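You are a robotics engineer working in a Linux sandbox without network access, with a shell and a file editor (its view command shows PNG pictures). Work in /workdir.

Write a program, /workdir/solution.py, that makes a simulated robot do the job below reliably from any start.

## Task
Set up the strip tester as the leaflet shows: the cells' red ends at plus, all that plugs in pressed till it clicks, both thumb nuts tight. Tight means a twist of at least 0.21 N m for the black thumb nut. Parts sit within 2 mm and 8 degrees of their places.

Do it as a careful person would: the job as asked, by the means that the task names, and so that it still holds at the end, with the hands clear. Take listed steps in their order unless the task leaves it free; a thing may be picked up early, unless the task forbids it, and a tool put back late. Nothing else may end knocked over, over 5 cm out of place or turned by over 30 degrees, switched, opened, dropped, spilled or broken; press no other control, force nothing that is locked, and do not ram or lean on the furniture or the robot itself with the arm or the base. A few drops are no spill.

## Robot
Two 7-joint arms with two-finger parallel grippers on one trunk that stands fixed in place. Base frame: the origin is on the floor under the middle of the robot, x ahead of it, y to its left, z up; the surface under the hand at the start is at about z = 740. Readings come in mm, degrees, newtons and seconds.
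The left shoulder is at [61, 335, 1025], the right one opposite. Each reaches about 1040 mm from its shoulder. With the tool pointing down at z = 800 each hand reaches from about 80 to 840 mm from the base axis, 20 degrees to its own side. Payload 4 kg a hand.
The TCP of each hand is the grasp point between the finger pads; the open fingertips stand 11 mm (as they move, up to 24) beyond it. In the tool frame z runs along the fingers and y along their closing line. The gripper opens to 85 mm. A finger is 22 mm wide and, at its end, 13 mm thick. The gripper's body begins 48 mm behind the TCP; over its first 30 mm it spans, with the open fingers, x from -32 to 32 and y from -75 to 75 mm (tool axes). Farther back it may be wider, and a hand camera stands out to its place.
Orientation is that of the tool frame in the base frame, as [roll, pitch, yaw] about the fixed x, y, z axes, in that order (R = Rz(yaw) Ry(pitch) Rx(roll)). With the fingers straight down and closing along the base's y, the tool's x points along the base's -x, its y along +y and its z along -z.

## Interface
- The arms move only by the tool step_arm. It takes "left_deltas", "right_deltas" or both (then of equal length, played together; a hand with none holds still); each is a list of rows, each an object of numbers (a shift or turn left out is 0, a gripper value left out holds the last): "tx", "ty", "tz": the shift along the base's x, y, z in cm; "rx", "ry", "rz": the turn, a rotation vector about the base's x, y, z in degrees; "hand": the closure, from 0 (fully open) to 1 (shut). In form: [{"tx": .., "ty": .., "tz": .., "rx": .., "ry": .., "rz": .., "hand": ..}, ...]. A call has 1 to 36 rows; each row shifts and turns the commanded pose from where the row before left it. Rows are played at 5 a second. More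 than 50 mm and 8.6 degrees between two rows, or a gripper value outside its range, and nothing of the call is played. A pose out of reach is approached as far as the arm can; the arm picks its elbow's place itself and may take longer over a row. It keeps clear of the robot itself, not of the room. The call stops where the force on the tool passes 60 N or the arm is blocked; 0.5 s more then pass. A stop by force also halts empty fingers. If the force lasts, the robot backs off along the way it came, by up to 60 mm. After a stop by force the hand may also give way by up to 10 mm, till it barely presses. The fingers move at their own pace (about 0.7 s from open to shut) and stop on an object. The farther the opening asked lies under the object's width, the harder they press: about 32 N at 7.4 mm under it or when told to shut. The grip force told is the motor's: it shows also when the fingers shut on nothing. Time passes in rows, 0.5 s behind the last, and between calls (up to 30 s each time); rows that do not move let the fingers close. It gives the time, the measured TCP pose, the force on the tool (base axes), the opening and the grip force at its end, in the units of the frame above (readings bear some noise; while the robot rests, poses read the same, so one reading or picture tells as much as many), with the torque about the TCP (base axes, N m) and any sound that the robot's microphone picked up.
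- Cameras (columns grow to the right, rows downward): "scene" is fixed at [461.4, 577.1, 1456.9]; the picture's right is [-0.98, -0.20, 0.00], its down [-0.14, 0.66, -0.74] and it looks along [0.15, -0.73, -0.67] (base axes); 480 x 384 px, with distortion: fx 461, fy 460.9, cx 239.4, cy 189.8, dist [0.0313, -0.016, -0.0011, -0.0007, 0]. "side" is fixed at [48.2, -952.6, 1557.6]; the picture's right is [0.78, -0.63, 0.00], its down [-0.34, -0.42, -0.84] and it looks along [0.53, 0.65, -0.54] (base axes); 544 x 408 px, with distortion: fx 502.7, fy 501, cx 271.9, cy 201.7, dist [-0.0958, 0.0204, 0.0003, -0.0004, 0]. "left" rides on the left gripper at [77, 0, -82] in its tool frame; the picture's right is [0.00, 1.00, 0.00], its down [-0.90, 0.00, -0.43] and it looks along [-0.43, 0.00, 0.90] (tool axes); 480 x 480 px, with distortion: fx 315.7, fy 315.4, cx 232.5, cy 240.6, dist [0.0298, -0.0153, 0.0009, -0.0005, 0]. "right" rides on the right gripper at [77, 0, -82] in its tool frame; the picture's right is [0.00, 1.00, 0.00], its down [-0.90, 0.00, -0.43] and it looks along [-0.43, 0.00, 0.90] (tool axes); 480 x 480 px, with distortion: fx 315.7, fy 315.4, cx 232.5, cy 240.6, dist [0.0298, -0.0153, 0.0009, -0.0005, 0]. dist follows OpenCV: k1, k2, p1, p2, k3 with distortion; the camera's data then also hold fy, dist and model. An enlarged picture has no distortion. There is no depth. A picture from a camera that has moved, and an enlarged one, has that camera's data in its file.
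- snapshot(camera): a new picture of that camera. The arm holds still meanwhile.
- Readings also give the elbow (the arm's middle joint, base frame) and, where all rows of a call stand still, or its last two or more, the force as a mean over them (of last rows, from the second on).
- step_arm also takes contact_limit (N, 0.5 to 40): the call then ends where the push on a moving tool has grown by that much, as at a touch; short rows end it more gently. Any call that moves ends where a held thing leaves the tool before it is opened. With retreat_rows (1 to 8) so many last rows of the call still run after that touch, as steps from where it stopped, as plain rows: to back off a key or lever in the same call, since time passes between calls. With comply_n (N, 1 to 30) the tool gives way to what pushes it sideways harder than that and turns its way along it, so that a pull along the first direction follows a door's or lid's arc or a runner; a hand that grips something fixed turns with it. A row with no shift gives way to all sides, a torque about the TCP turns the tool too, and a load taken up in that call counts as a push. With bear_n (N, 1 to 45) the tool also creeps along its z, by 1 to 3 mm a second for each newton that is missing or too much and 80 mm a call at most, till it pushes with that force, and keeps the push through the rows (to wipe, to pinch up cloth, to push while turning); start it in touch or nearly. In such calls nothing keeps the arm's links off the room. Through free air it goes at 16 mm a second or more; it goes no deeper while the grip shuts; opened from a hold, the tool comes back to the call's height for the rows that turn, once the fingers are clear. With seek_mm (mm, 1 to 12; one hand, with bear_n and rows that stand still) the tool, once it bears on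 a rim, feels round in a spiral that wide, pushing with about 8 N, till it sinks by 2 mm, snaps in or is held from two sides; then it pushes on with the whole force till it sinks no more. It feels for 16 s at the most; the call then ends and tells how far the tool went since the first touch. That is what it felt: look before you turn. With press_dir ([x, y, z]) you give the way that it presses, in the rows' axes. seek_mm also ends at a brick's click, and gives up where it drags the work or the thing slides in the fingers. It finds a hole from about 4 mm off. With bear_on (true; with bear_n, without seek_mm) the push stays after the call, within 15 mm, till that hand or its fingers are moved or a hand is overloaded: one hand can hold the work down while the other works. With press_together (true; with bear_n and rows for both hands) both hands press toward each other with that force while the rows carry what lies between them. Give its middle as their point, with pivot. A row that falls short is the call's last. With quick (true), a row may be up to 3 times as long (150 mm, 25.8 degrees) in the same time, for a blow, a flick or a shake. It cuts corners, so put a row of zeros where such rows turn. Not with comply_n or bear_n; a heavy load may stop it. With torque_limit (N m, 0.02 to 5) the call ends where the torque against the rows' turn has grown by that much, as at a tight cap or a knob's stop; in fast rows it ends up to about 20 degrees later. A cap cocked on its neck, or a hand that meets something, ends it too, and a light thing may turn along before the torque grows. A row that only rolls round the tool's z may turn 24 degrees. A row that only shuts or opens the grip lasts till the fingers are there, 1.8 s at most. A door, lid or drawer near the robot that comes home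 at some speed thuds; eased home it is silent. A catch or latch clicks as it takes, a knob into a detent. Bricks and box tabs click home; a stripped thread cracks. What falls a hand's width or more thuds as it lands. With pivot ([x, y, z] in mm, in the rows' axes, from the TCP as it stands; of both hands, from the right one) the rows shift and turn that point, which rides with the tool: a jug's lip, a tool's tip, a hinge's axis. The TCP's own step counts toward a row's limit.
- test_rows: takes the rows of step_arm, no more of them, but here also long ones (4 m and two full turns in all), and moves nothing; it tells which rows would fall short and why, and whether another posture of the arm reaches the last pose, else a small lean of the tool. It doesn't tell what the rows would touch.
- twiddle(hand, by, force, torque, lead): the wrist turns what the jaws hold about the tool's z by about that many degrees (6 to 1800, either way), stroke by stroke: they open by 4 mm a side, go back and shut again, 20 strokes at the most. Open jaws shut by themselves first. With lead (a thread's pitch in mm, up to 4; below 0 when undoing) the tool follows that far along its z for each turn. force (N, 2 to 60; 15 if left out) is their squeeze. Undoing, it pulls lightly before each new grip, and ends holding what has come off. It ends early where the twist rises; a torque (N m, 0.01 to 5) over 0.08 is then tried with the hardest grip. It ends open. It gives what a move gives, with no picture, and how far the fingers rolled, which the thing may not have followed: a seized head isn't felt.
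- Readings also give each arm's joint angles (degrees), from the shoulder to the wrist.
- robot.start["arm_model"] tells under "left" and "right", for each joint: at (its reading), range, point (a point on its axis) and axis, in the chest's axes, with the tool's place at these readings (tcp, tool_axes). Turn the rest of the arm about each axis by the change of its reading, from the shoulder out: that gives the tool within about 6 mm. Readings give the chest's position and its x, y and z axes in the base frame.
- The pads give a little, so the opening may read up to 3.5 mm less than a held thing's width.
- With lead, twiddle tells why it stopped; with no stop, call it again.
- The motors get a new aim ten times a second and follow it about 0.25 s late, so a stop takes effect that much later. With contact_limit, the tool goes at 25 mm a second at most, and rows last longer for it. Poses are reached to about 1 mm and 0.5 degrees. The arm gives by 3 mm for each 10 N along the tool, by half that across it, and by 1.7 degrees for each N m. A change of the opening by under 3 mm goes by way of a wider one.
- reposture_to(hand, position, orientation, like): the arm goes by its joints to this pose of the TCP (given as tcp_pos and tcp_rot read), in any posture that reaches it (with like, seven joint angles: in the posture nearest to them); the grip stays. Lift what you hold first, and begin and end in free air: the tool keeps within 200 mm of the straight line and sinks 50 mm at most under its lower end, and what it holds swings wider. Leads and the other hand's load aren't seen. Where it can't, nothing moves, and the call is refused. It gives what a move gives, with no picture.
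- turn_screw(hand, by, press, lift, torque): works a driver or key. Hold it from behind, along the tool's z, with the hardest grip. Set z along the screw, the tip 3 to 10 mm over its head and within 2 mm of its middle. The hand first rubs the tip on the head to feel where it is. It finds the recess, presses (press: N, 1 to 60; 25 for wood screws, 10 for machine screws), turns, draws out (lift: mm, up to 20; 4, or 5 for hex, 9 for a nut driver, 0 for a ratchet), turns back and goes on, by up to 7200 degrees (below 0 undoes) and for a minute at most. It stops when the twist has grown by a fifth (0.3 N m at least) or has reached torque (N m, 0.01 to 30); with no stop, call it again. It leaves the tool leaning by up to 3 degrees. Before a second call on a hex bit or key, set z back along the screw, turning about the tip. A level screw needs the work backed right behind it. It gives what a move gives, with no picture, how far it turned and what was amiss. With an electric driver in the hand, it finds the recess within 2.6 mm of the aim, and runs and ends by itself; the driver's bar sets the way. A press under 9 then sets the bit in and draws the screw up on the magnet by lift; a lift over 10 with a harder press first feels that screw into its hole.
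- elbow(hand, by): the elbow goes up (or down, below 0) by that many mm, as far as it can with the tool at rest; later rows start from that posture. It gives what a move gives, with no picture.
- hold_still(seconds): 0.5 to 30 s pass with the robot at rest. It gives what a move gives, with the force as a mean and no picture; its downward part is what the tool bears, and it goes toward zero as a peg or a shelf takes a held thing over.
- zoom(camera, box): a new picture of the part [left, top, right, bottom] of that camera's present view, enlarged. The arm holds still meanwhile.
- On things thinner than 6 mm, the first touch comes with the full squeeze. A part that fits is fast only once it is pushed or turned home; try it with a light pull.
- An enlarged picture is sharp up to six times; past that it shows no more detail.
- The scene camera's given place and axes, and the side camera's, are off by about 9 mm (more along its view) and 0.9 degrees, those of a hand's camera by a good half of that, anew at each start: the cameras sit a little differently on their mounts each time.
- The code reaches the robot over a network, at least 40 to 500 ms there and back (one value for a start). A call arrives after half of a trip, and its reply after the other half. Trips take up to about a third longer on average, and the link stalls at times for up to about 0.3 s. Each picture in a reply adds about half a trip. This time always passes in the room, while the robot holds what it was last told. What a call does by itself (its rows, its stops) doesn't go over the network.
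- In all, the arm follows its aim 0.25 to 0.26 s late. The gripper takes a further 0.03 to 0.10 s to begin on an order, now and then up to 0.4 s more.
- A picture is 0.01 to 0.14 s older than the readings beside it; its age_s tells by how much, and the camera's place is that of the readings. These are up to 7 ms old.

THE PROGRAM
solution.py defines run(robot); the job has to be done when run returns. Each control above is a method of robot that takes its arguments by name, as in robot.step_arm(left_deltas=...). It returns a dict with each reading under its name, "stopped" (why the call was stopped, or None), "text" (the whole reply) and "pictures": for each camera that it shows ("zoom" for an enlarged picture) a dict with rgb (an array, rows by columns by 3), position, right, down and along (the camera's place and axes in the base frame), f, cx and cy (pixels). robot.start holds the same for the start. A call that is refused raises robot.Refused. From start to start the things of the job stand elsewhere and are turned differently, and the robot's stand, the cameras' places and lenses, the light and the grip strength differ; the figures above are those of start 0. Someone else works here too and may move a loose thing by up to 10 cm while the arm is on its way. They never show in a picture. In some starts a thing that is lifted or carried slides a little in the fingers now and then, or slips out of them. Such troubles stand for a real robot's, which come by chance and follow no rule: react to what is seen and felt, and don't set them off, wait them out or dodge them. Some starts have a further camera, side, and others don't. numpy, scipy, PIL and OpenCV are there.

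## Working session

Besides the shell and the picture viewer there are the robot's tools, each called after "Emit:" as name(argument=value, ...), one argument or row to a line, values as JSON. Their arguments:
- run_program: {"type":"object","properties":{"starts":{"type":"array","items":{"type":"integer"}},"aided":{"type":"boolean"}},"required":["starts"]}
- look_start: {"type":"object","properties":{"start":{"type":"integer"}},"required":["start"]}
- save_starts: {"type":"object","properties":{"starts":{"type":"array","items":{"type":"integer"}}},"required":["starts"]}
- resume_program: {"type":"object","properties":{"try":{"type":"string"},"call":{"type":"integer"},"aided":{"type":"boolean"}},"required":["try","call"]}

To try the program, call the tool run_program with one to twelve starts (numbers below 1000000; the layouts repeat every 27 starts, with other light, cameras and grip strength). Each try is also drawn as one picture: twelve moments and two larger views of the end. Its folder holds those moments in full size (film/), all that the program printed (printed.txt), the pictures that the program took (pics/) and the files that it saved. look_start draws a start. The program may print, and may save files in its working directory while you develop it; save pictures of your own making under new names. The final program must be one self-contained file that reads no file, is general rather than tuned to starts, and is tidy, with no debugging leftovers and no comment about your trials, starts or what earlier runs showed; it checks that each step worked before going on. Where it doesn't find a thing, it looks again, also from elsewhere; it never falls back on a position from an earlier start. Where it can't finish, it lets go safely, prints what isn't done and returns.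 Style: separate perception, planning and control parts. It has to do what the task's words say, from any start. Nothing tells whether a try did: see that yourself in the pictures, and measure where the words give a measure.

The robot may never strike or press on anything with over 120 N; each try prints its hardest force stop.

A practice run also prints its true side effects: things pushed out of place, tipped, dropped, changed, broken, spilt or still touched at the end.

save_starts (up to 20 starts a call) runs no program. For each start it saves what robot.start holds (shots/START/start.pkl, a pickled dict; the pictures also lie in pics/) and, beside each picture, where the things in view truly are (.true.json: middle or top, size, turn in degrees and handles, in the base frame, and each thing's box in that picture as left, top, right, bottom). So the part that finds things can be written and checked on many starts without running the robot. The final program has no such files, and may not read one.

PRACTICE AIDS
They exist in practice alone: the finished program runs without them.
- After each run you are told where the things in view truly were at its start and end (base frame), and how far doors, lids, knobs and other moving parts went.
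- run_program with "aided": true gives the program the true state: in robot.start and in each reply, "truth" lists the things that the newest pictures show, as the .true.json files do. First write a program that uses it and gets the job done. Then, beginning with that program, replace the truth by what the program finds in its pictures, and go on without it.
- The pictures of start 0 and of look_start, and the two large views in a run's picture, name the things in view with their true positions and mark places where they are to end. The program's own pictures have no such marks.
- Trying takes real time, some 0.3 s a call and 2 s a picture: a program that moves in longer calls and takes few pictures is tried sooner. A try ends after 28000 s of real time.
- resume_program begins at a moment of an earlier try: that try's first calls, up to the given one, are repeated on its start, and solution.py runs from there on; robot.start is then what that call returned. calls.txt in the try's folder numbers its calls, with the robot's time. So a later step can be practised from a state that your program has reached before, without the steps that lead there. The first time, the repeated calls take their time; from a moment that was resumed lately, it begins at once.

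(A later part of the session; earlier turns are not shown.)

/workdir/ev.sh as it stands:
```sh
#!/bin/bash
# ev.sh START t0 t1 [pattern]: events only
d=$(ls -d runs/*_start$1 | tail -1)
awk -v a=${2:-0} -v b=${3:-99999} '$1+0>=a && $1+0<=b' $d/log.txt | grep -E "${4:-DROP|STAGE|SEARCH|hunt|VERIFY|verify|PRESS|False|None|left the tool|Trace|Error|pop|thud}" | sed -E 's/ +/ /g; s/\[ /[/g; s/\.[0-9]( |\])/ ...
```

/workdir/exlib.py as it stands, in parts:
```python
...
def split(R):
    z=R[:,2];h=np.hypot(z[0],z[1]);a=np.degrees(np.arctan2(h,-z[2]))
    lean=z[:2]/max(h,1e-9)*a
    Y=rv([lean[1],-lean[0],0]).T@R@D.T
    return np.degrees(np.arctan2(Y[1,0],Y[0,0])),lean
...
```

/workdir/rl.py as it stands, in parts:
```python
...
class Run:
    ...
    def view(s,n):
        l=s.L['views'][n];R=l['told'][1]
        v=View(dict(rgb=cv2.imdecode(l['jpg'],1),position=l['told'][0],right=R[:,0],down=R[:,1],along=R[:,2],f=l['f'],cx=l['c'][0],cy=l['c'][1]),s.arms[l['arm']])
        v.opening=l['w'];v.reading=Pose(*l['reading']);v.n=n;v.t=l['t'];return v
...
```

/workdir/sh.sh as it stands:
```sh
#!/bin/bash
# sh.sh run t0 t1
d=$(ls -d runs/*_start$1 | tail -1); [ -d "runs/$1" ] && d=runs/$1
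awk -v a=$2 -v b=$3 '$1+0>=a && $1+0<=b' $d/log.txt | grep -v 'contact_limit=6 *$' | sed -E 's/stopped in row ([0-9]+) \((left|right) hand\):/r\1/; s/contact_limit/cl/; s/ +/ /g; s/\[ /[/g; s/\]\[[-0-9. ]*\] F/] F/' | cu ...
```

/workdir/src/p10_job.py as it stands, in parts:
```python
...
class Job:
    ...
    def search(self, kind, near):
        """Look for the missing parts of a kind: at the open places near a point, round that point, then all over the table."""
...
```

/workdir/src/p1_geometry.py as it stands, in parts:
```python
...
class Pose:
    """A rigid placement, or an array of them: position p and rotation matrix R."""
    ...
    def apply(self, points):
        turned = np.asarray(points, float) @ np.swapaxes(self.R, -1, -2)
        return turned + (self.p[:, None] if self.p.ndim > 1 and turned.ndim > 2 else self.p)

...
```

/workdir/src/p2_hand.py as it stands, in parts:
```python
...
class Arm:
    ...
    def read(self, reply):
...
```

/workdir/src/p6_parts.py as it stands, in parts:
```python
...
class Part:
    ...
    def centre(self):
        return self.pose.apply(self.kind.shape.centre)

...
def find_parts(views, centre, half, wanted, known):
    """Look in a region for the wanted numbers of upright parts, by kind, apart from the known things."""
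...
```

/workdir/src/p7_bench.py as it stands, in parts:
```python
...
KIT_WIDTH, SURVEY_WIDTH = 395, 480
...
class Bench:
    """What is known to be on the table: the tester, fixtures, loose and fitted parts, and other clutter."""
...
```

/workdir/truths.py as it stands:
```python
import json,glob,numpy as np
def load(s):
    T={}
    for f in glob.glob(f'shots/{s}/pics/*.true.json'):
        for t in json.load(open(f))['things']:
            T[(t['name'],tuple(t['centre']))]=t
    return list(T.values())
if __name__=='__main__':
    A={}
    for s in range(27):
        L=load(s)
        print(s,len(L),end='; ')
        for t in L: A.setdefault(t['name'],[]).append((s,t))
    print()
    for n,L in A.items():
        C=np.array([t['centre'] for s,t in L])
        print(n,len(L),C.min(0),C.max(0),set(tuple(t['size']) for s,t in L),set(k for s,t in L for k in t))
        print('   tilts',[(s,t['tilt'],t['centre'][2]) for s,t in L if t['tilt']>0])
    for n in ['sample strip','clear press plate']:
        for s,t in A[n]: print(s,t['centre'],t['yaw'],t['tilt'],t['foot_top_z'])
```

```bash
cd /workdir; ./ev.sh 321 | head -80
```

```text
 369 TAKE <move 63 L <sleeve [717 163 756] t0 h-0 s0.37> pick [704 162 787] y5 l[0 0] w18 to None STAGE>
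 418 hunt#0 v49+4 r12 10s <sleeve [734 146 831] t156 h-147 s0.59> <sleeve [714 190 793] t109 h173 s0.56> <sleeve [718 178 756] t0 h3 s0.40>
 418 take -> None
 442 SEARCH sleeve [734 146 831]
 453 hunt#1 v54+4 r160 27s <sleeve [719 164 756] t0 h0 s0.43> <sleeve [617 134 814] t89 h-89 s0.41> <sleeve [614 53 814] t71 h-113 s0.39>
 490 hunt#2 v58+4 r12 10s <sleeve [715 158 750] t98 h-7 s0.44> <sleeve [714 186 791] t120 h104 s0.41>
 490 examine -> False
 511 hunt#3 v62+4 r12 11s <sleeve [615 133 817] t110 h-40 s0.47>
 511 examine -> False
 533 hunt#4 v66+4 r160 26s <sleeve [610 73 811] t94 h-93 s0.50> <sleeve [609 93 812] t90 h-89 s0.50> <sleeve [535 21 787] t93 h86 s0.39>
 571 hunt#5 v70+4 r12 12s <sleeve [608 90 813] t96 h-81 s0.60> <sleeve [608 69 813] t90 h91 s0.58> <sleeve [609 48 813] t84 h85 s0.58>
 571 take -> None
 571 TAKE <move 11 L <sleeve [608 90 813] t96 h-81 s0.60> pick [612 87 835] y-177 l[-5 7] w18 to [355 -45 749] STAGE>
 598 SEARCH sleeve [609 90 813]
 611 hunt#6 v75+4 r160 27s <sleeve [530 14 790] t84 h-40 s0.43> <sleeve [714 188 791] t110 h11 s0.37> <sleeve [450 40 752] t88 h180 s0.36>
 649 hunt#7 v79+4 r12 10s <sleeve [524 11 789] t88 h-84 s0.43>
 649 examine -> False
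 669 hunt#8 v83+4 r12 10s <sleeve [735 180 829] t91 h11 s0.49> <sleeve [714 190 793] t96 h6 s0.43> <sleeve [719 179 756] t0 h-1 s0.39>
 669 examine -> False
 691 hunt#9 v87+4 r160 26s <sleeve [536 23 793] t96 h84 s0.45> <sleeve [531 51 788] t92 h-91 s0.41> <sleeve [716 123 748] t90 h0 s0.31>
 727 hunt#10 v91+4 r12 11s <sleeve [535 16 790] t83 h98 s0.44> <sleeve [533 47 790] t90 h90 s0.41>
 727 examine -> False
 750 hunt#11 v95+4 r12 10s <sleeve [524 47 790] t111 h-69 s0.40>
 750 examine -> False
 772 hunt#12 v99+4 r160 25s <sleeve [768 -176 756] t180 h106 s0.84> <sleeve [530 8 789] t85 h-97 s0.40> <sleeve [529 41 792] t87 h-86 s0.38>
 808 hunt#13 v103+4 r12 9s <sleeve [767 -176 756] t180 h53 s0.95>
 808 take -> None
 808 VERIFY <stop [609 -9 790] t0 h-90 s1.00>
 829 ~ verify stop v107 s0.97 c1.00 [-0 0 -0][0 -0 0]
 829 verify -> True
 829 VERIFY <stop [609 128 790] t0 h90 s1.00>
 840 ~ verify stop v111 s0.95 c1.00 [-0 0 -0][-0 -0 -0]
 840 verify -> True
 840 VERIFY <strip [609 59 802] t0 h-90 s1.00>
 853 ~ verify strip v115 s0.87 c1.00 [-0 0 -0][0 0 0]
 853 verify -> True
1241 TAKE <move 11 R <cell [450 -111 747] t0 h-177 s0.57> pick [451 -111 763] y-102 l[0 0] w52 to None STAGE>
1273 SET_DOWN R <cell [-0 -0 17] t180 h-105 s0.86> None
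1294 hunt#14 v137+4 r35 11s <cell [541 -159 747] t4 h-177 s0.90>
1315 . relax R 1 [540 -157 777] y-177 l[0 -4] e [0 0 1] 0 F [-0 -0 0] T [-4 1 1] w0.0/30 sw16 STOP:stopped in row 1 (right hand): the held thing left the tool; the comman
1317 SEARCH cell [540 -159 747]
1330 hunt#15 v142+4 r160 27s <cell [541 -155 747] t45 h-177 s0.59>
1369 hunt#16 v146+4 r12 8s <cell [541 -156 747] t45 h-177 s0.88>
1369 take -> None
1451 take -> None
1542 REPOSTURE_TO [array([-31.4, 7.5, -8.5, 101.6, 1.1, 71.0, 132])] None
```

View /workdir/runs/028_start321/film.png

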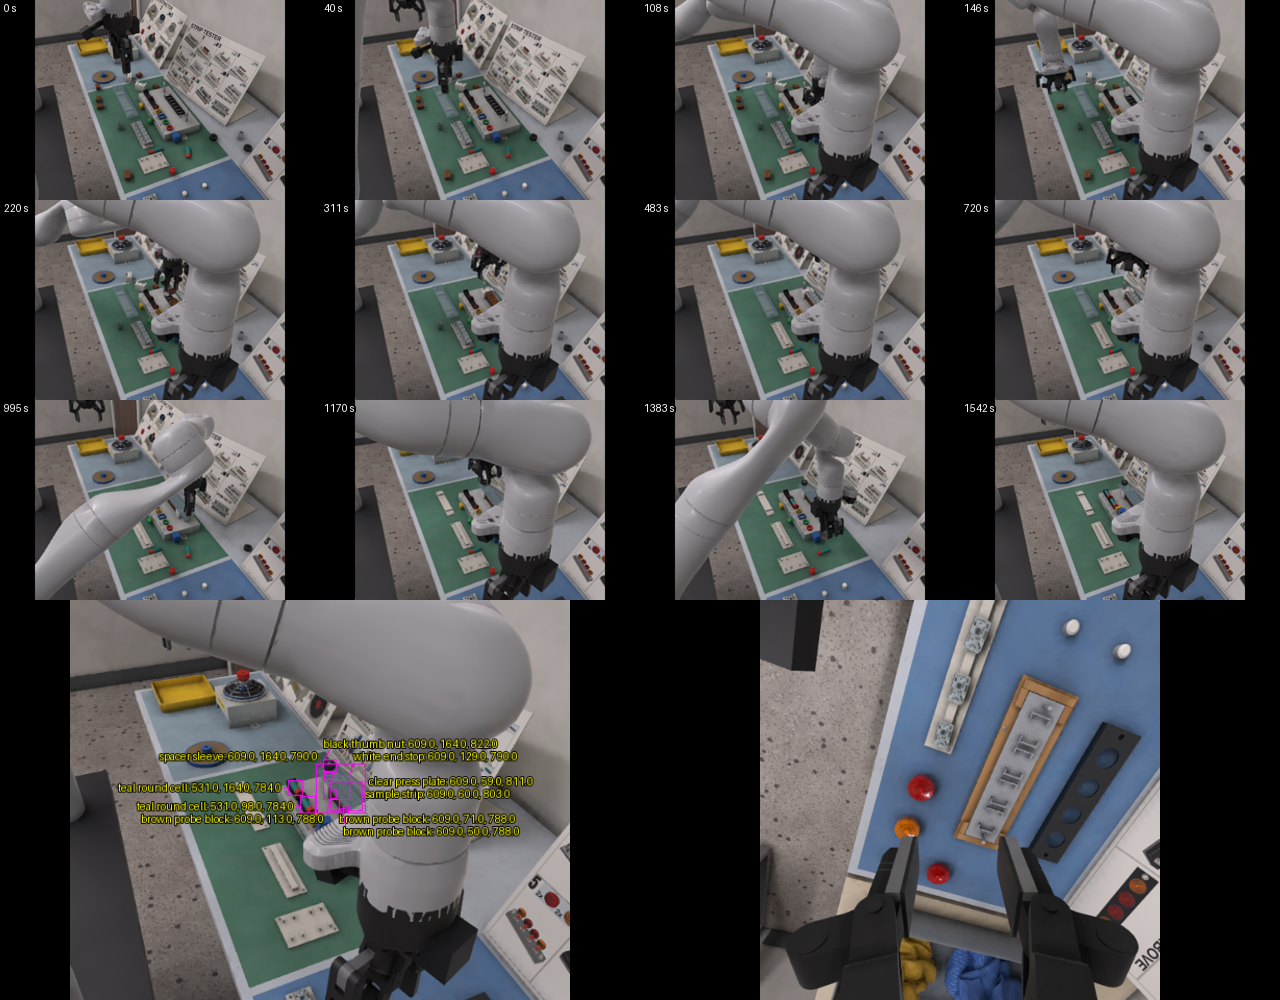

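```bash
cd /workdir; cat rl.py; for d in runs/02[5-8]_*; do echo -n "$d: "; grep -m1 'find v0' $d/log.txt | sed -E 's/probe |spacer |sample |press |thumb |end //g' | grep -oE '<[a-z ]+ \[[^>]*>' | sed -E 's/<([a-z ]+) \[ *([-0-9]+)\.[0-9] +([-0-9]+).* s([0-9.]+)>/\1 \2 \3 \4/' | awk '{n++; if($NF<0.62) s=s" ["$0"]"} END{print n, s}'; done
```

```text
exec(open('dev.py').read())
import sys
from truths import load
ST0=pickle.load(open('shots/0/start.pkl','rb'))
BY={k.name:k for k in [*[k for s in LEAFLET for k,_ in s],*HOLDERS]}
class Run:
    def __init__(s,d):
        d=d if os.path.exists(d) else sorted(glob.glob(f'runs/*_start{d}'))[-1];s.d=d
        L=s.L=pickle.load(open(d+'/log.pkl','rb'));s.arms={n:Arm(n,ST0) for n in('left','right')};s.fits=L['fits']
        for n,(c,o,w) in L['arms'].items(): a=s.arms[n];a.camera=Pose(*c);a.camera_offset=o;a.white=w
        if L['bench']:s.b=s.bench(L['bench'])
    def bench(s,B):
        b=Bench(Pose(*B['T']));b.clutter=cv2.imdecode(B['clutter'],-1).astype('f4');b.extent=B['extent']
        for k in('fixtures','loose','fitted'): setattr(b,k,[Part(BY[n],Pose(p,R)@Pose([0,0,4*(n=='press plate' and s.d[5:8]<'027')])) for n,p,R in B[k]])
        return b
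    def hunt(s,n):
        h=s.L['hunts'][n];b=s.bench(h['bench']);V=[s.view(k) for k in h['v']]
        return likeliest(BY[h['kind']],V,h['centre'],h['reach'],b.ground(),b.solid,[Pose(*g) for g in h['guesses']]),V,b
    def hunt_pics(s,n,views=(0,2),size=300):
        h=s.L['hunts'][n];k=BY[h['kind']];V=[s.view(h['v'][i]) for i in views if i<len(h['v'])]
        if not h['found']: return [cv2.resize(v.rgb[:,:,::-1],(size,size),interpolation=cv2.INTER_AREA) for v in V]
        p=Part(k,Pose(*h['found'][0][:2]));return [crop(v,[p.placed],p.centre,k.shape.radius+20,size) for v in V]
    def view(s,n):
        l=s.L['views'][n];R=l['told'][1]
        v=View(dict(rgb=cv2.imdecode(l['jpg'],1),position=l['told'][0],right=R[:,0],down=R[:,1],along=R[:,2],f=l['f'],cx=l['c'][0],cy=l['c'][1]),s.arms[l['arm']])
        v.opening=l['w'];v.reading=Pose(*l['reading']);v.n=n;v.t=l['t'];return v
    def show(s,fits,out='v/a.png',cols=5,scale=.6):
        o=[];lab=[]
        for f in fits:
            v=s.view(f['v'][0]);o.append(overlay(v,[(BY[f['kind']].shape,Pose(*f['b']))]));lab.append(f"v{v.n} {f['by'][:7]} {f['s']:.2f}")
        montage(o,out,cols,scale,lab)
runs/025_start217: 20 
runs/025_start218: 20  [cell 685 -227 0.60]
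runs/025_start221: 20  [cell 572 -152 0.58]
runs/025_start222: 20 
runs/025_start223: 20  [cell 384 -181 0.61] [red lamp 756 -235 0.60] [green lamp 354 -135 0.38]
runs/025_start226: 20  [stop 493 233 0.58]
runs/025_start229: 20  [cell 700 -234 0.57] [block 812 306 0.54]
runs/025_start230: 20  [green lamp 685 -77 0.59]
runs/025_start232: 20  [green lamp 705 -355 0.54] [red lamp 762 -268 0.49]
runs/025_start233: 20 
runs/025_start240: 20  [cell 450 -112 0.55]
runs/025_start243: 20  [fuse 548 -181 0.61] [cell 658 -253 0.57] [cell 530 -232 0.56]
runs/026_start270: 20  [green lamp 722 -362 0.59] [cell 532 -233 0.56] [cell 659 -254 0.55]
runs/026_start273: 20 
runs/026_start274: 20 
runs/026_start278: 20  [cell 598 -269 0.61]
runs/026_start279: 20  [fuse 377 -213 0.58] [cell 664 -166 0.55]
runs/026_start281: 19  [cell 491 -315 0.61]
runs/026_start282: 20  [fuse 384 -267 0.60]
runs/026_start285: 20  [green lamp 690 -204 0.61] [cell 574 -49 0.50]
runs/026_start288: 20  [block 589 346 0.61] [block 588 457 0.58]
runs/026_start289: 20  [red lamp 818 -140 0.57] [cell 543 -159 0.54]
runs/026_start290: 20  [cell 541 -164 0.48]
runs/026_start291: 20  [cell 518 -130 0.59]
runs/027_start297: 20 
runs/027_start298: 20  [fuse 533 -174 0.61] [cell 676 -118 0.60] [nut 911 -180 0.56]
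runs/027_start317: 20  [cell 465 -105 0.59] [cell 544 -161 0.53]
runs/028_start299: 20  [cell 685 -227 0.56]
runs/028_start300: 20 
runs/028_start309: 20 
runs/028_start312: 20  [cell 574 -49 0.53]
runs/028_start313: 20  [red lamp 763 -268 0.61]
runs/028_start315: 20  [nut 752 -183 0.60] [cell 503 -197 0.57] [cell 382 -80 0.54]
runs/028_start319: 19  [block 738 260 0.60]
runs/028_start320: 20 
runs/028_start321: 20  [cell 450 -111 0.57] [sleeve 717 163 0.37]
runs/028_start322: 20 
runs/028_start323: 20 
runs/028_start344: 20  [cell 543 -161 0.45]
```

```bash
cd /workdir; ./sh.sh 321 571 600 200
```

```text
 571.1 . travel L 10 [631.9 109.7 1015.0] y100 l[-6 -10] e [-0.2 -0.3 -0.1] 0.2 F [1.0 0.7 0.0] T [-3 -3 -2] w85.3/0 sw9 20,48,14,41,-21,96,68 
 571.1 hunt#5 v70+4 r12 12s <spacer sleeve [608.9 90.0 813.9] t96 h-81 s0.60> <spacer sleeve [608.9 69.6 813.1] t90 h91 s0.58> <spacer sleeve [609.3 48.6 813.6] t84 h85 s0.58>
 571.1 examine -> True
 571.1 take -> None
 571.1 plan#12 4.5s
 571.1 TAKE <move 11.9 L <spacer sleeve [608.9 90.0 813.9] t96 h-81 s0.60> pick [612.1 87.5 835.3] y-177 l[-5 7] w18 to [355.0 -45.0 749.0] STAGE>
 591.5 . travel L 14 [616.7 79.2 921.3] y-177 l[-5 7] e [-0.2 -1.1 1.7] 0.2 F [-0.2 -0.6 -0.3] T [2 0 -3] w24.1/0 sw30 39,56,37,46,-24,91,-16 
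 591.5 ~ sight spacer sleeve v74 s0.60 c1.00 [0.8 0.4 0.0][-0.0 0.0 0.1]
 593.5 . travel L 4 [612.7 85.3 859.7] y-176 l[-5 7] e [-0.3 0.5 -0.4] 0.3 F [1.0 0.0 -0.8] T [-3 0 2] w24.1/0 sw29 39,58,35,54,-24,82,-15 
 595.1 . slide L 5 [613.3 86.7 836.1] y-177 l[-5 7] e [0.4 -1.2 0.8] 0.1 F [-0.2 -0.2 -0.6] T [0 4 -4] w24.1/0 sw28 cl=5 
 596.3 . take L 1 [613.3 86.8 836.1] y-177 l[-5 7] e [0.3 -0.6 0.5] 0.0 F [-0.1 -0.8 -0.4] T [-1 -3 -1] w0.1/33 sw28 
 598.1 . release L 4 [612.2 85.1 860.0] y-177 l[-5 7] e [-0.7 0.1 0.1] 0.1 F [-0.4 0.0 0.1] T [0 3 1] w24.0/0 sw28 
 598.1 SEARCH spacer sleeve [609.7 90.4 813.9]
 598.1 SCAN [609.7 90.4 760.0]
```

```bash
cd /workdir; cat > st_ex.py <<'E'
import glob,re
for d in sorted(glob.glob('runs/02[2-8]_*')):
    try: L=open(d+'/log.txt').read().splitlines()
    except: continue
    for i,l in enumerate(L):
        m=re.search(r'hunt#\d+ v\d+\+\d r(12|35) \S+ <([a-z ]+) \[(.*?)\] t(\d+) h\S+ s([\d.]+)>',l)
        if m and 0.5<float(m[5])<0.75:
            nxt=[k for k in L[i+1:] if 'take ->' in k or ' TAKE' in k]
            r=''
            for a,b in zip(nxt,nxt[1:]):
                if 'TAKE' in a and m[2] in a: r='None' if 'None' in b.split('->')[-1][:8] else 'HELD';break
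            print(d[5:],l.split()[0],m[2],re.sub(r'\.\d','',m[3]),'t'+m[4],m[5],r)
E
python3 st_ex.py
```

```text
024_start201 920.3 cell  500 -255  751 t67 0.68 HELD
024_start203 656.2 spacer sleeve 584  82 748 t90 0.52 HELD
024_start203 743.9 spacer sleeve 877 174 748 t90 0.54 HELD
024_start203 803.2 spacer sleeve 516 511 758 t91 0.70 HELD
024_start204 454.0 spacer sleeve 663 299 756 t0 0.70 None
024_start205 679.2 spacer sleeve 761  26 748 t90 0.53 HELD
024_start205 739.4 spacer sleeve  534 -541  748 t90 0.59 HELD
024_start205 1250.3 cell  501 -303  755 t106 0.64 None
024_start205 1308.5 cell  501 -303  755 t37 0.57 None
024_start205 1331.9 cell  462 -240  747 t0 0.56 None
024_start205 1382.0 cell  501 -304  754 t87 0.59 None
024_start205 1710.4 cell  501 -303  755 t26 0.63 
024_start205 1733.4 cell  460 -241  747 t90 0.53 
024_start205 1782.5 cell  460 -240  747 t60 0.53 
024_start205 1804.9 cell  501 -305  753 t87 0.62 
024_start205 2094.4 cell  500 -303  754 t75 0.61 
026_start281 384.9 end stop 860 -12 764 t90 0.51 HELD
026_start281 645.7 end stop  599 -135  754 t90 0.54 HELD
026_start281 717.9 end stop  578 -133  772 t91 0.53 HELD
026_start282 699.8 press plate 423 -28 758 t173 0.68 
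026_start288 703.9 sample strip 695 127 787 t107 0.55 
026_start288 1248.9 sample strip  413 -306  760 t115 0.53 
028_start299 507.0 sample strip  583 -114  754 t0 0.74 HELD
028_start299 1093.9 cell  550 -254  751 t138 0.71 HELD
028_start319 1076.0 cell  549 -254  751 t9 0.68 HELD
028_start321 418.9 spacer sleeve 734 146 831 t156 0.59 None
028_start321 571.1 spacer sleeve 608  90 813 t96 0.60 None
028_start322 484.3 sample strip 546 -95 753 t14 0.74 HELD
```

```bash
cd /workdir; sed -i 's/0.5<float(m\[5\])<0.75/0.75<=float(m[5])/' st_ex.py; python3 st_ex.py | awk '{print $3,$4,$(NF-1),$NF}' | sed -E 's/ [0-9]+ / /' | sort | awk '{k=$1; a[k]=a[k]" "$(NF-1)($NF=="HELD"?"":"*")} END{for(k in a) print k, a[k]}'; grep -h 'find v0' runs/02[5-8]*/log.txt | grep -oE '<spacer sleeve [^>]*>' | sed -E 's/.* s([0-9.]+)>/\1/' | sort | tr '\n' ' '
```

```text
end  0.91 0.98 0.98 0.98 0.99 0.99 0.99 1.00 1.00
spacer  0.77 0.82 0.84 0.85 0.86 0.86 0.87 0.90 0.92 0.92 0.92 0.95
press  0.84
relay  0.91 0.92 0.92 0.96 0.97 0.99
cell  0.75 0.76* 0.77 0.77* 0.78 0.78 0.79 0.79 0.79 0.79 0.79* 0.80 0.83 0.83* 0.85 0.85 0.85* 0.86* 0.87 0.87 0.87 0.87 0.87* 0.87* 0.88 0.88 0.88* 0.89 0.89 0.90 0.90 0.90 0.90 0.90 0.90 0.90 0.90* 0.90* 0.91 0.91 0.92 0.92 0.92 0.92* t15*
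thumb  0.86 0.92 0.92* 0.93 0.96
probe  0.77 0.81 0.81 0.82 0.84 0.87 0.88 0.89 0.89 0.90 0.90 0.90 0.91 0.91 0.91 0.92 0.93 0.93 0.93 0.93 0.93 0.94 0.94 0.95 0.95 0.95 0.95 0.96 0.96 0.96 0.96 0.96 0.96 0.97 0.97 0.97 0.97 0.97 0.97 0.97 0.98 0.98 0.98 0.98 0.98* 0.99 0.99
fuse  0.95 0.99 1.00
sample  0.75 0.76 0.76 0.76 0.76 0.77 0.77 0.77* 0.78 0.78 0.78 0.83 0.84 0.84 0.87 0.89 0.89 t3*
0.37 0.65 0.66 0.66 0.67 0.69 0.69 0.69 0.69 0.70 0.70 0.71 0.71 0.71 0.71 0.72 0.72 0.72 0.72 0.72 0.72 0.72 0.73 0.73 0.73 0.73 0.73 0.73 0.73 0.73 0.74 0.74 0.74 0.74 0.75 0.75 0.75 0.75 0.75 0.76 0.76 0.76 0.76 0.77 0.77 0.77 0.77 0.77 0.77 0.77 0.78 0.78 0.78 0.78 0.78 0.79 0.79 0.79 0.79 0.79 0.79 0.80 0.80 0.80 0.80 0.80 0.81 0.81 0.82 0.82 0.82 0.82 0.82 0.84 0.84 0.84 0.86 0.89 
```

```bash
cd /workdir; export OMP_NUM_THREADS=1 OPENBLAS_NUM_THREADS=1; cat > t_sv2.py <<'E'
exec(open('rl.py').read())
import time
for d in sys.argv[1:]:
    r=Run(d);T=Pose(*r.L['bench']['T'])
    V=[r.view(k) for k in range(18)]
    rows=[V[k] for k in (0,1,2,4,5,6,9,10,11,13,14,15)];sc=[V[k] for k in (7,8,16,17)]
    for vs in (rows,rows+sc):
        b=Bench(T);t=time.process_time()
        f=find_parts(vs,T.apply([-30,0,0]),(320,KIT_WIDTH+15),b.missing,b.fixed)
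        print(d,len(f),f'{time.process_time()-t:.0f}s',[f'{p.kind.name[-6:]} {p.centre[:2].round()} {p.score:.2f}' for p in f if p.score<0.62 or p.centre[0]>T.p[0]+150])
E
python3 t_sv2.py 321 319 281 288 229 298 223
```

```text
321 20 30s ['mb nut [ 757. -232.] 0.63', 'cell [ 451. -112.] 0.57', 'sleeve [718. 164.] 0.37']
321 20 28s ['mb nut [ 757. -232.] 0.60', 'cell [ 451. -112.] 0.57', 'sleeve [ 767. -177.] 0.57']
319 19 25s [' block [738. 261.] 0.60']
319 19 25s []
281 19 25s ['cell [ 491. -315.] 0.59']
281 20 26s ['d stop [943. 147.] 0.70', 'cell [ 491. -315.] 0.59']
288 20 26s [' block [589. 346.] 0.62', ' block [690. 424.] 0.61', 'cell [381. -80.] 0.61', ' block [589. 457.] 0.59']
288 20 28s ['cell [381. -80.] 0.61', ' block [589. 457.] 0.57']
229 20 27s ['cell [ 700. -235.] 0.55', ' block [812. 306.] 0.54']
229 20 28s [' block [812. 307.] 0.60', 'cell [ 701. -236.] 0.57']
298 20 28s [' block [483.  71.] 0.62', 'n lamp [477. 208.] 0.62', 'fuse [ 534. -175.] 0.60', 'cell [ 677. -118.] 0.60', 'mb nut [ 912. -180.] 0.58']
298 20 28s ['mb nut [ 912. -181.] 0.62', ' block [483.  71.] 0.62', 'n lamp [477. 208.] 0.62', 'cell [ 677. -118.] 0.61']
223 20 28s ['d lamp [ 756. -236.] 0.57', 'n lamp [ 355. -135.] 0.38']
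223 20 29s ['n lamp [ 355. -135.] 0.38']
```

```bash
cd /workdir; export OMP_NUM_THREADS=1 OPENBLAS_NUM_THREADS=1; cat > t_sv3.py <<'E'
exec(open('rl.py').read())
import time,re
for d in sys.argv[1:]:
    r=Run(d);T=Pose(*r.L['bench']['T'])
    V=[r.view(k) for k in range(18)]
    rows=[V[k] for k in (0,1,2,4,5,6,9,10,11,13,14,15)];sc=[V[k] for k in (7,8,16,17)]
    line=[l for l in open(r.d+'/log.txt') if 'find v0' in l][0]
    old=[(n,np.array(p.split(),float),float(s)) for n,p,s in re.findall(r'<([a-z ]+) \[(.*?)\] t\d+ h\S+ s([\d.]+)>',line)]
    b=Bench(T)
    f=find_parts(rows+sc,T.apply([-30,0,0]),(320,KIT_WIDTH+15),b.missing,b.fixed)
    new=[(p.kind.name,p.centre,p.score) for p in f]
    def only(A,B): return [f'{n[-6:]} {p.round()} {s:.2f}' for n,p,s in A if not any(n==m and np.linalg.norm(p-q)<2.5 for m,q,_ in B)]
    print(d,len(old),len(new),'OLD',only(old,new),'NEW',only(new,old),flush=True)
E
python3 t_sv3.py 217 218 221 222 226 230 232 233 240 243 270 273 274 278 > sv3a.txt 2>&1 &
python3 t_sv3.py 279 282 285 289 290 291 299 300 309 312 313 315 320 322 > sv3b.txt 2>&1; wait; cat sv3a.txt sv3b.txt
```

```text
217 20 20 OLD [] NEW []
218 20 20 OLD [] NEW []
221 20 20 OLD [] NEW []
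222 20 20 OLD [] NEW []
226 20 20 OLD [] NEW []
230 20 20 OLD [] NEW []
232 20 20 OLD [] NEW []
233 20 20 OLD [] NEW []
240 20 20 OLD [] NEW []
243 20 20 OLD [] NEW []
270 20 20 OLD [] NEW []
273 20 20 OLD [] NEW []
274 20 20 OLD [] NEW []
278 20 20 OLD [] NEW []
279 20 20 OLD [] NEW []
282 20 20 OLD [] NEW []
285 20 20 OLD [] NEW []
289 20 20 OLD [] NEW []
290 20 20 OLD [] NEW []
291 20 20 OLD [] NEW []
299 20 20 OLD [] NEW []
300 20 20 OLD [] NEW []
309 20 20 OLD [] NEW []
312 20 20 OLD [] NEW []
313 20 20 OLD [] NEW []
315 20 20 OLD [] NEW []
320 20 20 OLD [] NEW []
322 20 20 OLD [] NEW []
```

```bash
cd /workdir; grep -n 'strip\|end stop' runs/028_start344/log.txt | cut -c1-200 | grep -v 'find v0' | head -50
```

```text
151: 242.3 TAKE <move 0.4 L <end stop [450.9 192.0 756.0] t0 h169 s0.75> pick [450.9 192.0 770.3] y169 l[0 0] w48 to [708.7  79.3 774.0] fit>
153: 248.7  ~ sight end stop v36 s1.00 c1.00 [ 0.1 -0.0 -0.0][ 0.0  0.0 -0.1]
159: 256.6 take -> <end stop [ 0.3 -0.8 14.5] t180 h180 s1.00>
160: 256.6 FIT L <end stop [ 0.3 -0.8 14.5] t180 h180 s1.00> [708.7  79.3 774.0]
162: 261.8  ~ inhand end stop v37 s0.94 [0.8 0.3 0.4][ 0.1 -0.0  0.1]
163: 261.8  INSERT L <end stop [ 1.0  0.3 14.9] t180 h-180 s0.94> [709.0  80.3 804.9] [708.7  79.3 774.0]
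169: 270.5  ~ sight end stop v38 s0.98 c1.00 [ 0.5 -0.4 -0.0][ 0.0  0.0 -0.0]
171: 270.5 TAKE <move 7.8 L <end stop [761.5 204.7 756.0] t0 h115 s0.84> pick [759.8 206.4 769.5] y115 l[0 8] w48 to [708.7 -59.5 774.0] fit>
173: 273.5  ~ sight end stop v39 s1.00 c1.00 [ 0.1 -0.3 -0.0][0.0 0.0 0.2]
179: 281.7 take -> <end stop [ 4.3 -0.8 13.4] t172 h-180 s1.00>
180: 281.7 FIT L <end stop [ 4.3 -0.8 13.4] t172 h-180 s1.00> [708.7 -59.5 774.0]
182: 289.4  ~ inhand end stop v40 s0.72 [ 0.7 -0.1  0.3][-0.5 -1.3  0.6]
183: 289.4  INSERT L <end stop [ 4.9 -0.1 13.7] t174 h-179 s0.72> [707.0 -62.0 804.2] [708.7 -59.5 774.0]
189: 299.1  ~ sight end stop v41 s1.00 c1.00 [-0.3  0.5 -0.0][-0.0  0.0  0.1]
191: 299.1 TAKE <move 1.7 L <sample strip [534.1 -67.8 754.9] t1 h-86 s0.69> pick [533.4 -54.3 775.1] y-86 l[  0 -10] w34 to [708.8   9.9 800.0] fit>
193: 306.6  ~ sight sample strip v42 s0.91 c1.00 [ 0.9 -0.0 -0.0][ 0.0 -0.0  0.0]
199: 314.0 take -> <sample strip [-10.1   0.8  22.6] t170 h180 s0.91>
200: 314.0 FIT L <sample strip [-10.1   0.8  22.6] t170 h180 s0.91> [708.8   9.9 800.0]
202: 317.0  ~ inhand sample strip v43 s0.89 [0.2 0.3 1.5][ 0.1 -0.4 -0.2]
203: 317.0  INSERT L <sample strip [-9.9  0.3 24.1] t170 h180 s0.89> [708.5  23.8 824.7] [708.8   9.9 800.0]
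210: 326.7  ~ sight sample strip v44 s0.82 c1.00 [-1.1  0.5 -0.0][ 0.0  0.0 -0.0]
```

```bash
cd /workdir; for d in runs/028_* runs/026_*; do echo "$d $(grep -E '~ (sight|verify) sample strip' $d/log.txt | tail -1 | cut -c1-120)  || $(grep -E '~ (sight) end stop' $d/log.txt | tail -1 | cut -c28-120)"; done
```

```text
runs/028_start299  560.7  ~ sight sample strip v55 s0.87 c1.00 [ 0.6 -0.3 -0.0][0.0 0.0 0.3]  || 1 s0.99 c1.00 [ 0.6  0.5 -0.0][-0.0 -0.0 -0.2]
runs/028_start300  459.4  ~ sight sample strip v61 s0.80 c1.00 [-0.2 -0.3 -0.0][-0.0  0.0 -0.1]  || 4 s0.97 c1.00 [-0.3  1.3 -0.0][0.0 0.0 0.2]
runs/028_start309  330.7  ~ sight sample strip v44 s0.88 c1.00 [ 0.2 -0.5 -0.0][-0.0  0.0  0.0]  || 1 s0.97 c1.00 [-0.5 -0.1 -0.0][ 0.0 -0.0  0.1]
runs/028_start312  444.2  ~ sight sample strip v59 s0.88 c1.00 [ 0.2  0.4 -0.0][0.0 0.0 0.2]  || 6 s1.00 c1.00 [ 0.2  0.0 -0.0][0.0 0.0 0.3]
runs/028_start313  362.6  ~ sight sample strip v44 s0.82 c0.98 [-0.2  0.4 -0.0][-0.0  0.0 -0.0]  || 1 s0.96 c1.00 [ 0.0 -0.6 -0.0][-0.0  0.0 -0.1]
runs/028_start315  601.8  ~ sight sample strip v63 s0.85 c1.00 [ 0.3 -0.1 -0.0][-0.0  0.0  0.4]  || 1 s0.97 c1.00 [-0.9 -1.2 -0.0][ 0.0 -0.0 -0.2]
runs/028_start319  609.3  ~ sight sample strip v67 s0.88 c1.00 [0.4 0.1 0.0][ 0.0  0.0 -0.0]  || 7 s0.97 c1.00 [-0.1 -0.0 -0.0][ 0.0 -0.0  0.1]
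runs/028_start320  480.3  ~ sight sample strip v57 s0.82 c0.91 [ 0.4  0.2 -0.0][-0.0  0.0  0.4]  || 5 s0.96 c1.00 [ 0.1  0.1 -0.0][ 0.0 -0.0  0.0]
runs/028_start321  853.0   ~ verify sample strip v115 s0.87 c1.00 [-0.1  0.3 -0.3][0.3 0.8 0.5]  || 1 s0.97 c1.00 [ 0.4 -0.7 -0.0][-0.0 -0.0  0.2]
runs/028_start322  546.2  ~ sight sample strip v66 s0.82 c1.00 [-0.8 -0.0 -0.0][0.0 0.0 0.2]  || 0 s0.97 c1.00 [ 0.4  0.1 -0.0][ 0.0 -0.0  0.1]
runs/028_start323  392.1  ~ sight sample strip v48 s0.82 c1.00 [ 0.1 -0.1 -0.0][-0.0  0.0 -0.2]  || 5 s0.97 c1.00 [ 0.5  0.1 -0.0][ 0.0 -0.0  0.3]
runs/028_start344  326.7  ~ sight sample strip v44 s0.82 c1.00 [-1.1  0.5 -0.0][ 0.0  0.0 -0.0]  || 1 s1.00 c1.00 [-0.3  0.5 -0.0][-0.0  0.0  0.1]
runs/026_start270  837.2  ~ sight sample strip v87 s0.83 c1.00 [ 0.2  0.3 -0.0][-0.0  0.0 -0.0]  || 8 s1.00 c1.00 [-0.7 -0.4 -0.0][-0.0 -0.0 -0.5]
runs/026_start273  342.4  ~ sight sample strip v44 s0.89 c1.00 [-0.6 -0.4 -0.0][ 0.0  0.0 -0.1]  || 1 s0.99 c1.00 [-0.6  1.4 -0.0][-0.0 -0.0  0.1]
runs/026_start274  361.4  ~ sight sample strip v44 s0.86 c1.00 [ 0.6  0.2 -0.0][-0.0  0.0 -0.4]  || 1 s0.98 c1.00 [ 0.0 -0.4 -0.0][ 0.0 -0.0  0.3]
runs/026_start278  539.6  ~ sight sample strip v56 s0.88 c1.00 [ 0.1 -0.7 -0.0][0.0 0.0 0.1]  || 3 s1.00 c1.00 [-0.3  0.2 -0.0][ 0.0  0.0 -0.1]
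runs/026_start279  565.2  ~ sight sample strip v62 s0.89 c1.00 [0.3 0.7 0.0][ 0.0  0.0 -0.2]  || 9 s0.99 c1.00 [-0.0 -0.3 -0.0][-0.0  0.0 -0.0]
runs/026_start281  955.6  ~ sight sample strip v117 s0.90 c1.00 [ 0.6  0.0 -0.0][-0.0  0.0 -0.2]  || 14 s1.00 c1.00 [ 0.3 -0.2 -0.0][-0.0 -0.0 -0.5]
runs/026_start282  773.8   ~ verify sample strip v95 s0.90 c1.00 [0.7 0.1 0.4][-0.0  1.2  0.2]  || 1 s0.98 c1.00 [-0.1  0.7 -0.0][ 0.0 -0.0  0.1]
runs/026_start285  390.5  ~ sight sample strip v45 s0.88 c1.00 [-0.4 -0.4  0.0][-0.0  0.0 -0.1]  || 2 s0.95 c1.00 [ 0.4  1.6 -0.0][-0.0 -0.0 -0.2]
runs/026_start288 1414.1   ~ verify sample strip v176 s0.14 c0.00 [ 0.1  0.1 -0.6][-1.0 -2.2  0.0]  || 4 s0.98 c1.00 [-0.1 -0.4 -0.0][ 0.0  0.0 -0.1]
runs/026_start289  314.8  ~ sight sample strip v44 s0.92 c1.00 [-0.3 -0.2 -0.0][0.0 0.0 0.2]  || 1 s0.95 c1.00 [-0.4  0.3 -0.0][-0.0  0.0  0.1]
runs/026_start290  994.8  ~ sight sample strip v130 s0.93 c1.00 [ 0.6 -0.6  0.0][-0.0  0.0 -0.2]  || 9 s0.99 c1.00 [ 0.1 -0.2 -0.0][-0.0 -0.0  0.6]
runs/026_start291  442.8  ~ sight sample strip v46 s0.85 c1.00 [-0.8  0.1 -0.0][ 0.0  0.0 -0.1]  || 3 s1.00 c1.00 [-0.7  0.4 -0.0][ 0.0  0.0 -0.0]
```

```bash
cd /workdir; export OMP_NUM_THREADS=1 OPENBLAS_NUM_THREADS=1; sed -n 203,262p runs/028_start344/log.txt | cut -c1-170; cat sf.py
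```

```text
 317.0  INSERT L <sample strip [-9.9  0.3 24.1] t170 h180 s0.89> [708.5  23.8 824.7] [708.8   9.9 800.0]
 320.3   . slide L 4 [709.2  24.3 834.9] y-90 l[  0 -10] e [0.7 0.5 0.2] 0.4 F [-1.0 -0.1 -0.4] T [ 0 -6  3] w33.8/44 sw1 contact_limit=4 
 322.1   . lower L 6 [708.7  22.8 823.5] y-90 l[  0 -10] e [ 0.2 -1.0  1.8] 0.4 F [-1.1 -0.3  4.8] T [-16   4  -3] w33.8/43 sw0 contact_limit=4 
 322.1  insert -> True
 323.1  . relax L 1 [707.3  23.0 823.9] y-90 l[  0 -10] e [-0.6 -0.6 -0.3] 0.3 F [ 0.3 -0.2  0.3] T [-2 -1  2] w33.8/44 sw2 
 324.7  . release L 3 [707.6  22.6 839.2] y-90 l[  0 -10] e [ 0.0 -0.8  0.1] 0.2 F [-0.1 -0.1  0.3] T [ 2 -3 -2] w51.7/0 sw1 
 326.7  . travel L 5 [708.5  32.1 908.6] y-90 l[  0 -10] e [ 0.1 -2.0 -0.2] 0.4 F [ 0.6 -0.4  0.2] T [ 3 -1 -1] w51.7/0 sw0 21,64,3,26,-12,87,-110 
 326.7  ~ sight sample strip v44 s0.82 c1.00 [-1.1  0.5 -0.0][ 0.0  0.0 -0.0]
 326.7 plan#9 4.2s
 326.7 TAKE <move 1.0 R <spacer sleeve [ 611.5 -292.1  756.5] t0 h-1 s0.79> pick [ 613.0 -294.8  773.6] y-61 l[-5  9] w18 to [708.7 -94.1 790.5] fit>
 326.7  PARK L
 338.5   . park L 28 [ 378.3  471.7 1030.0] y70 l[0 0] e [-1.7  1.7  0.0] 0.3 F [0.1 0.6 0.2] T [-2 -7 -2] w51.7/0 sw8 
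 338.5  park -> True
 341.6  . travel R 10 [ 617.8 -303.6  859.3] y-61 l[-5  9] e [-0.1  0.3  1.6] 0.3 F [-0.1 -1.1 -0.2] T [-1 -1  0] w35.4/0 sw13 -10,48,-16,71,4,67,116 
 341.6  ~ sight spacer sleeve v45 s0.92 c1.00 [0.6 0.2 0.0][ 0.0 -0.0 -0.6]
 343.5  . travel R 4 [ 613.4 -295.6  799.9] y-62 l[-5  9] e [-0.1 -1.0  1.3] 0.2 F [0.0 0.2 0.5] T [0 2 3] w35.4/0 sw13 -10,52,-16,75,4,59,115 
 345.4  . slide R 6 [ 614.0 -295.3  773.6] y-62 l[-5  9] e [ 0.5 -0.7 -0.0] 0.2 F [-1.0  0.2  0.0] T [-4  1  1] w35.4/0 sw14 contact_limit=5 
 346.6  . take R 1 [ 613.5 -295.4  774.1] y-62 l[-4  9] e [-0.2 -0.5  0.5] 0.4 F [-0.5 -0.5  0.9] T [0 2 2] w17.6/44 sw15 
 347.8  . slide R 3 [ 614.0 -295.6  780.3] y-62 l[-4  9] e [ 0.4 -0.5  0.5] 0.3 F [ 0.3  0.5 -1.0] T [-3  1 -1] w17.6/44 sw14 contact_limit=12 
 349.0  . slide R 3 [ 613.5 -295.4  801.8] y-62 l[-4  9] e [-0.3 -0.1 -0.2] 0.1 F [-0.4 -0.1 -0.1] T [ 3  0 -1] w17.6/44 sw13 
 349.0 take -> <spacer sleeve [ 0.6  0.3 18.0] t170 h-0 s0.92>
 349.0 FIT R <spacer sleeve [ 0.6  0.3 18.0] t170 h-0 s0.92> [708.7 -94.1 790.5]
 352.4  . travel R 7 [708.8 -98.8 883.2] y-90 l[ 0 10] e [ 0.1 -1.0  0.1] 0.0 F [ 0.2  0.6 -1.8] T [ 1  1 -3] w17.6/44 sw8 13,60,-8,40,-3,78,74 
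 352.4  ~ inhand spacer sleeve v46 s0.99 [ 0.2 -0.1  0.0][0.0 0.5 0.0]
 352.4  INSERT R <spacer sleeve [ 0.7 -0.1 18.0] t170 h0 s0.99> [708.8 -97.8 808.1] [708.7 -94.1 790.5]
 354.7   . slide R 4 [708.7 -97.1 869.1] y-90 l[0 9] e [-0.1  0.7 -0.0] 0.3 F [-0.8  0.6 -0.3] T [-3 -2  0] w17.6/44 sw9 contact_limit=4 
 360.8   . lower R 27 [708.9 -97.8 807.2] y-90 l[ 0 10] e [0.1 0.0 2.1] 0.5 F [-0.6 -0.6  3.3] T [3 1 2] w17.6/44 sw9 contact_limit=7 
 360.8  insert -> True
 361.8  . relax R 1 [708.2 -98.3 807.0] y-90 l[ 0 10] e [-0.3 -0.1  0.2] 0.5 F [0.4 1.3 0.1] T [ 2 -4 -2] w17.6/44 sw8 
 363.2  . release R 3 [708.3 -98.4 822.3] y-90 l[ 0 10] e [-0.0 -0.2  0.4] 0.3 F [-0.3  0.3 -0.3] T [1 1 0] w35.8/0 sw9 
 366.3  . travel R 10 [ 708.1 -106.6  891.6] y-90 l[0 9] e [-0.6  1.3 -0.7] 0.3 F [-0.9  0.4 -0.7] T [ 1  1 -2] w35.8/0 sw9 12,59,-8,39,-2,79,74 
 366.3  ~ sight spacer sleeve v47 s0.92 c1.00 [-0.3 -0.0  0.0][-0.0 -0.0  0.0]
 366.3 plan#10 1.7s
 366.3 TAKE <move 2.0 R <spacer sleeve [ 756.8 -242.4  756.5] t0 h2 s0.73> pick [ 757.3 -241.5  775.6] y-118 l[ 9 18] w18 to [708.7 113.9 790.5] fit>
 371.0  . travel R 7 [ 747.3 -260.0  856.8] y-118 l[ 9 18] e [-0.4 -0.4 -0.2] 0.1 F [ 0.5 -0.1  0.0] T [-1 -2  2] w35.8/0 sw6 -5,56,-8,56,-14,60,70 
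 371.0  ~ sight spacer sleeve v48 s0.94 c1.00 [ 0.1  0.3 -0.0][-0.0 -0.0 -0.4]
 373.1  . travel R 4 [ 757.7 -241.6  799.4] y-118 l[ 9 18] e [ 0.3 -0.4 -1.2] 0.1 F [ 0.1 -0.8 -0.6] T [-1 -5 -3] w35.8/0 sw8 -4,61,-8,56,-14,55,69 
 374.7  . slide R 5 [ 757.4 -241.7  776.2] y-118 l[10 18] e [-0.0 -0.5  0.6] 0.2 F [-0.5  0.2  0.0] T [0 1 1] w35.8/0 sw9 contact_limit=5 
 375.9  . take R 1 [ 757.5 -241.8  776.3] y-118 l[ 9 18] e [ 0.1 -0.4  0.5] 0.1 F [0.3 0.1 0.9] T [ 0 -1 -3] w17.3/44 sw9 
 377.9  . slide R 3 [ 757.6 -242.1  781.9] y-118 l[ 9 18] e [ 0.1 -0.6 -0.1] 0.1 F [ 0.0  0.8 -0.5] T [0 1 0] w17.3/44 sw8 contact_limit=12 
 379.1  . slide R 3 [ 757.3 -242.1  804.2] y-118 l[ 9 18] e [-0.2 -0.3  0.2] 0.0 F [ 0.7 -0.7  0.3] T [ 4  2 -1] w17.3/44 sw9 
 379.1 take -> <spacer sleeve [-7.3 -0.3 18.4] t160 h-0 s0.94>
 379.1 FIT R <spacer sleeve [-7.3 -0.3 18.4] t160 h-0 s0.94> [708.7 113.9 790.5]
 383.1  . travel R 13 [707.1 115.3 884.5] y-105 l[ 5 19] e [-1.7  1.0 -0.8] 0.2 F [0.6 0.3 0.1] T [ 1 -1 -1] w17.3/43 sw10 28,69,-7,20,-8,76,47 
 383.1  ~ inhand spacer sleeve v49 s0.95 [ 0.4 -0.2  0.2][-0.1 -0.0 -0.0]
 383.1  INSERT R <spacer sleeve [-6.9 -0.2 18.6] t160 h0 s0.95> [708.8 113.8 810.4] [708.7 113.9 790.5]
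 384.9   . slide R 4 [709.8 113.6 872.0] y-105 l[ 5 19] e [ 1.0 -0.2  0.6] 0.3 F [ 1.3  0.6 -0.6] T [-2  2  0] w17.3/44 sw8 contact_limit=4 
 391.0   . lower R 27 [708.7 113.8 810.2] y-105 l[ 5 20] e [-0.1 -0.0  2.8] 0.2 F [-1.1 -0.8  2.6] T [-6  2  1] w17.3/44 sw8 contact_limit=7 
 391.0  insert -> True
 391.9  . relax R 1 [708.6 113.7 810.3] y-105 l[ 5 20] e [0.4 0.3 1.6] 0.3 F [2.2 1.6 1.0] T [ 0 -4 -2] w17.3/44 sw9 
 392.7  . relax R 1 [709.0 113.9 810.2] y-105 l[ 5 20] e [-0.4 -0.4  1.0] 0.2 F [-0.4 -0.4  0.9] T [ 0 -1  2] w17.3/44 sw11 
 394.2  . release R 3 [709.0 114.2 824.4] y-105 l[ 5 20] e [-0.2  0.1 -0.3] 0.1 F [ 0.2  0.3 -0.6] T [ 2  1 -2] w36.5/0 sw9 
 396.7  . travel R 7 [703.5  93.7 891.8] y-105 l[ 5 20] e [ 0.1 -0.2  0.1] 0.2 F [-0.1  0.0  0.1] T [-1 -1  0] w36.5/0 sw9 26,65,-8,29,-8,72,48 
 396.7  ~ sight spacer sleeve v50 s0.89 c1.00 [-0.1  0.4  0.0][-0.0  0.0 -0.1]
 396.7 plan#11 2.0s
 396.7 TAKE <move 1.2 R <press plate [533.9 149.9 755.7] t3 h90 s0.69> pick [533.3 145.0 769.3] y-89 l[ 3 20] w48 to [708.7   9.9 811.0] fit>
 401.6  . travel R 6 [529.6 124.6 851.1] y-90 l[ 3 20] e [-1.0  0.0  0.5] 0.2 F [-0.3 -0.2  0.6] T [-4 -1  0] w66.3/0 sw10 31,48,-12,75,-7,43,57 
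 401.6  ~ sight press plate v51 s0.83 c1.00 [ 0.5 -0.0 -0.0][ 0.0  0.0 -0.0]
 403.4  . travel R 3 [532.1 144.7 794.9] y-90 l[ 3 20] e [-0.5 -0.3  0.7] 0.2 F [ 0.4 -0.1  0.7] T [-2  4  2] w66.3/0 sw11 33,54,-12,74,-7,38,57 
 405.2  . slide R 6 [533.6 145.2 768.5] y-90 l[ 3 20] e [-0.2  0.2 -0.8] 0.2 F [ 0.4  0.3 -0.5] T [ 1  0 -1] w66.3/0 sw11 contact_limit=5 
exec(open('rl.py').read())
# sf.py START:v,v,... START:h3 ...
o=[];lab=[];S=int(os.environ.get('S',280))
for a in sys.argv[1:]:
    d,items=a.split(':');r=Run(d)
    for it in items.split(','):
        if it[0]=='h':
            ps=r.hunt_pics(int(it[1:]),size=S);o+=ps;lab+=[f'{d} {it}']*len(ps)
        elif it[0]=='r':
            o.append(cv2.resize((255*(r.view(int(it[1:])).rgb[:,:,::-1]/255.)**.75).astype('u1'),(S,S),interpolation=cv2.INTER_AREA));lab.append(f'{d} {it}')
        else:
            f=[f for f in r.fits if f['v'][0]==int(it)][-1];v=r.view(int(it))
            o.append(cv2.resize(overlay(v,[(BY[f['kind']].shape,Pose(*f['b']))]),(S,S),interpolation=cv2.INTER_AREA));lab.append(f"{d} v{it} {f['by'][:6]} {f['s']:.2f}")
montage(o,'v/a.png',int(os.environ.get('C',5)),1,lab)
```

```bash
cd /workdir; export OMP_NUM_THREADS=1 OPENBLAS_NUM_THREADS=1; S=480 C=3 python3 sf.py 344:44,r47,r50
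```

```text
(no output)
```

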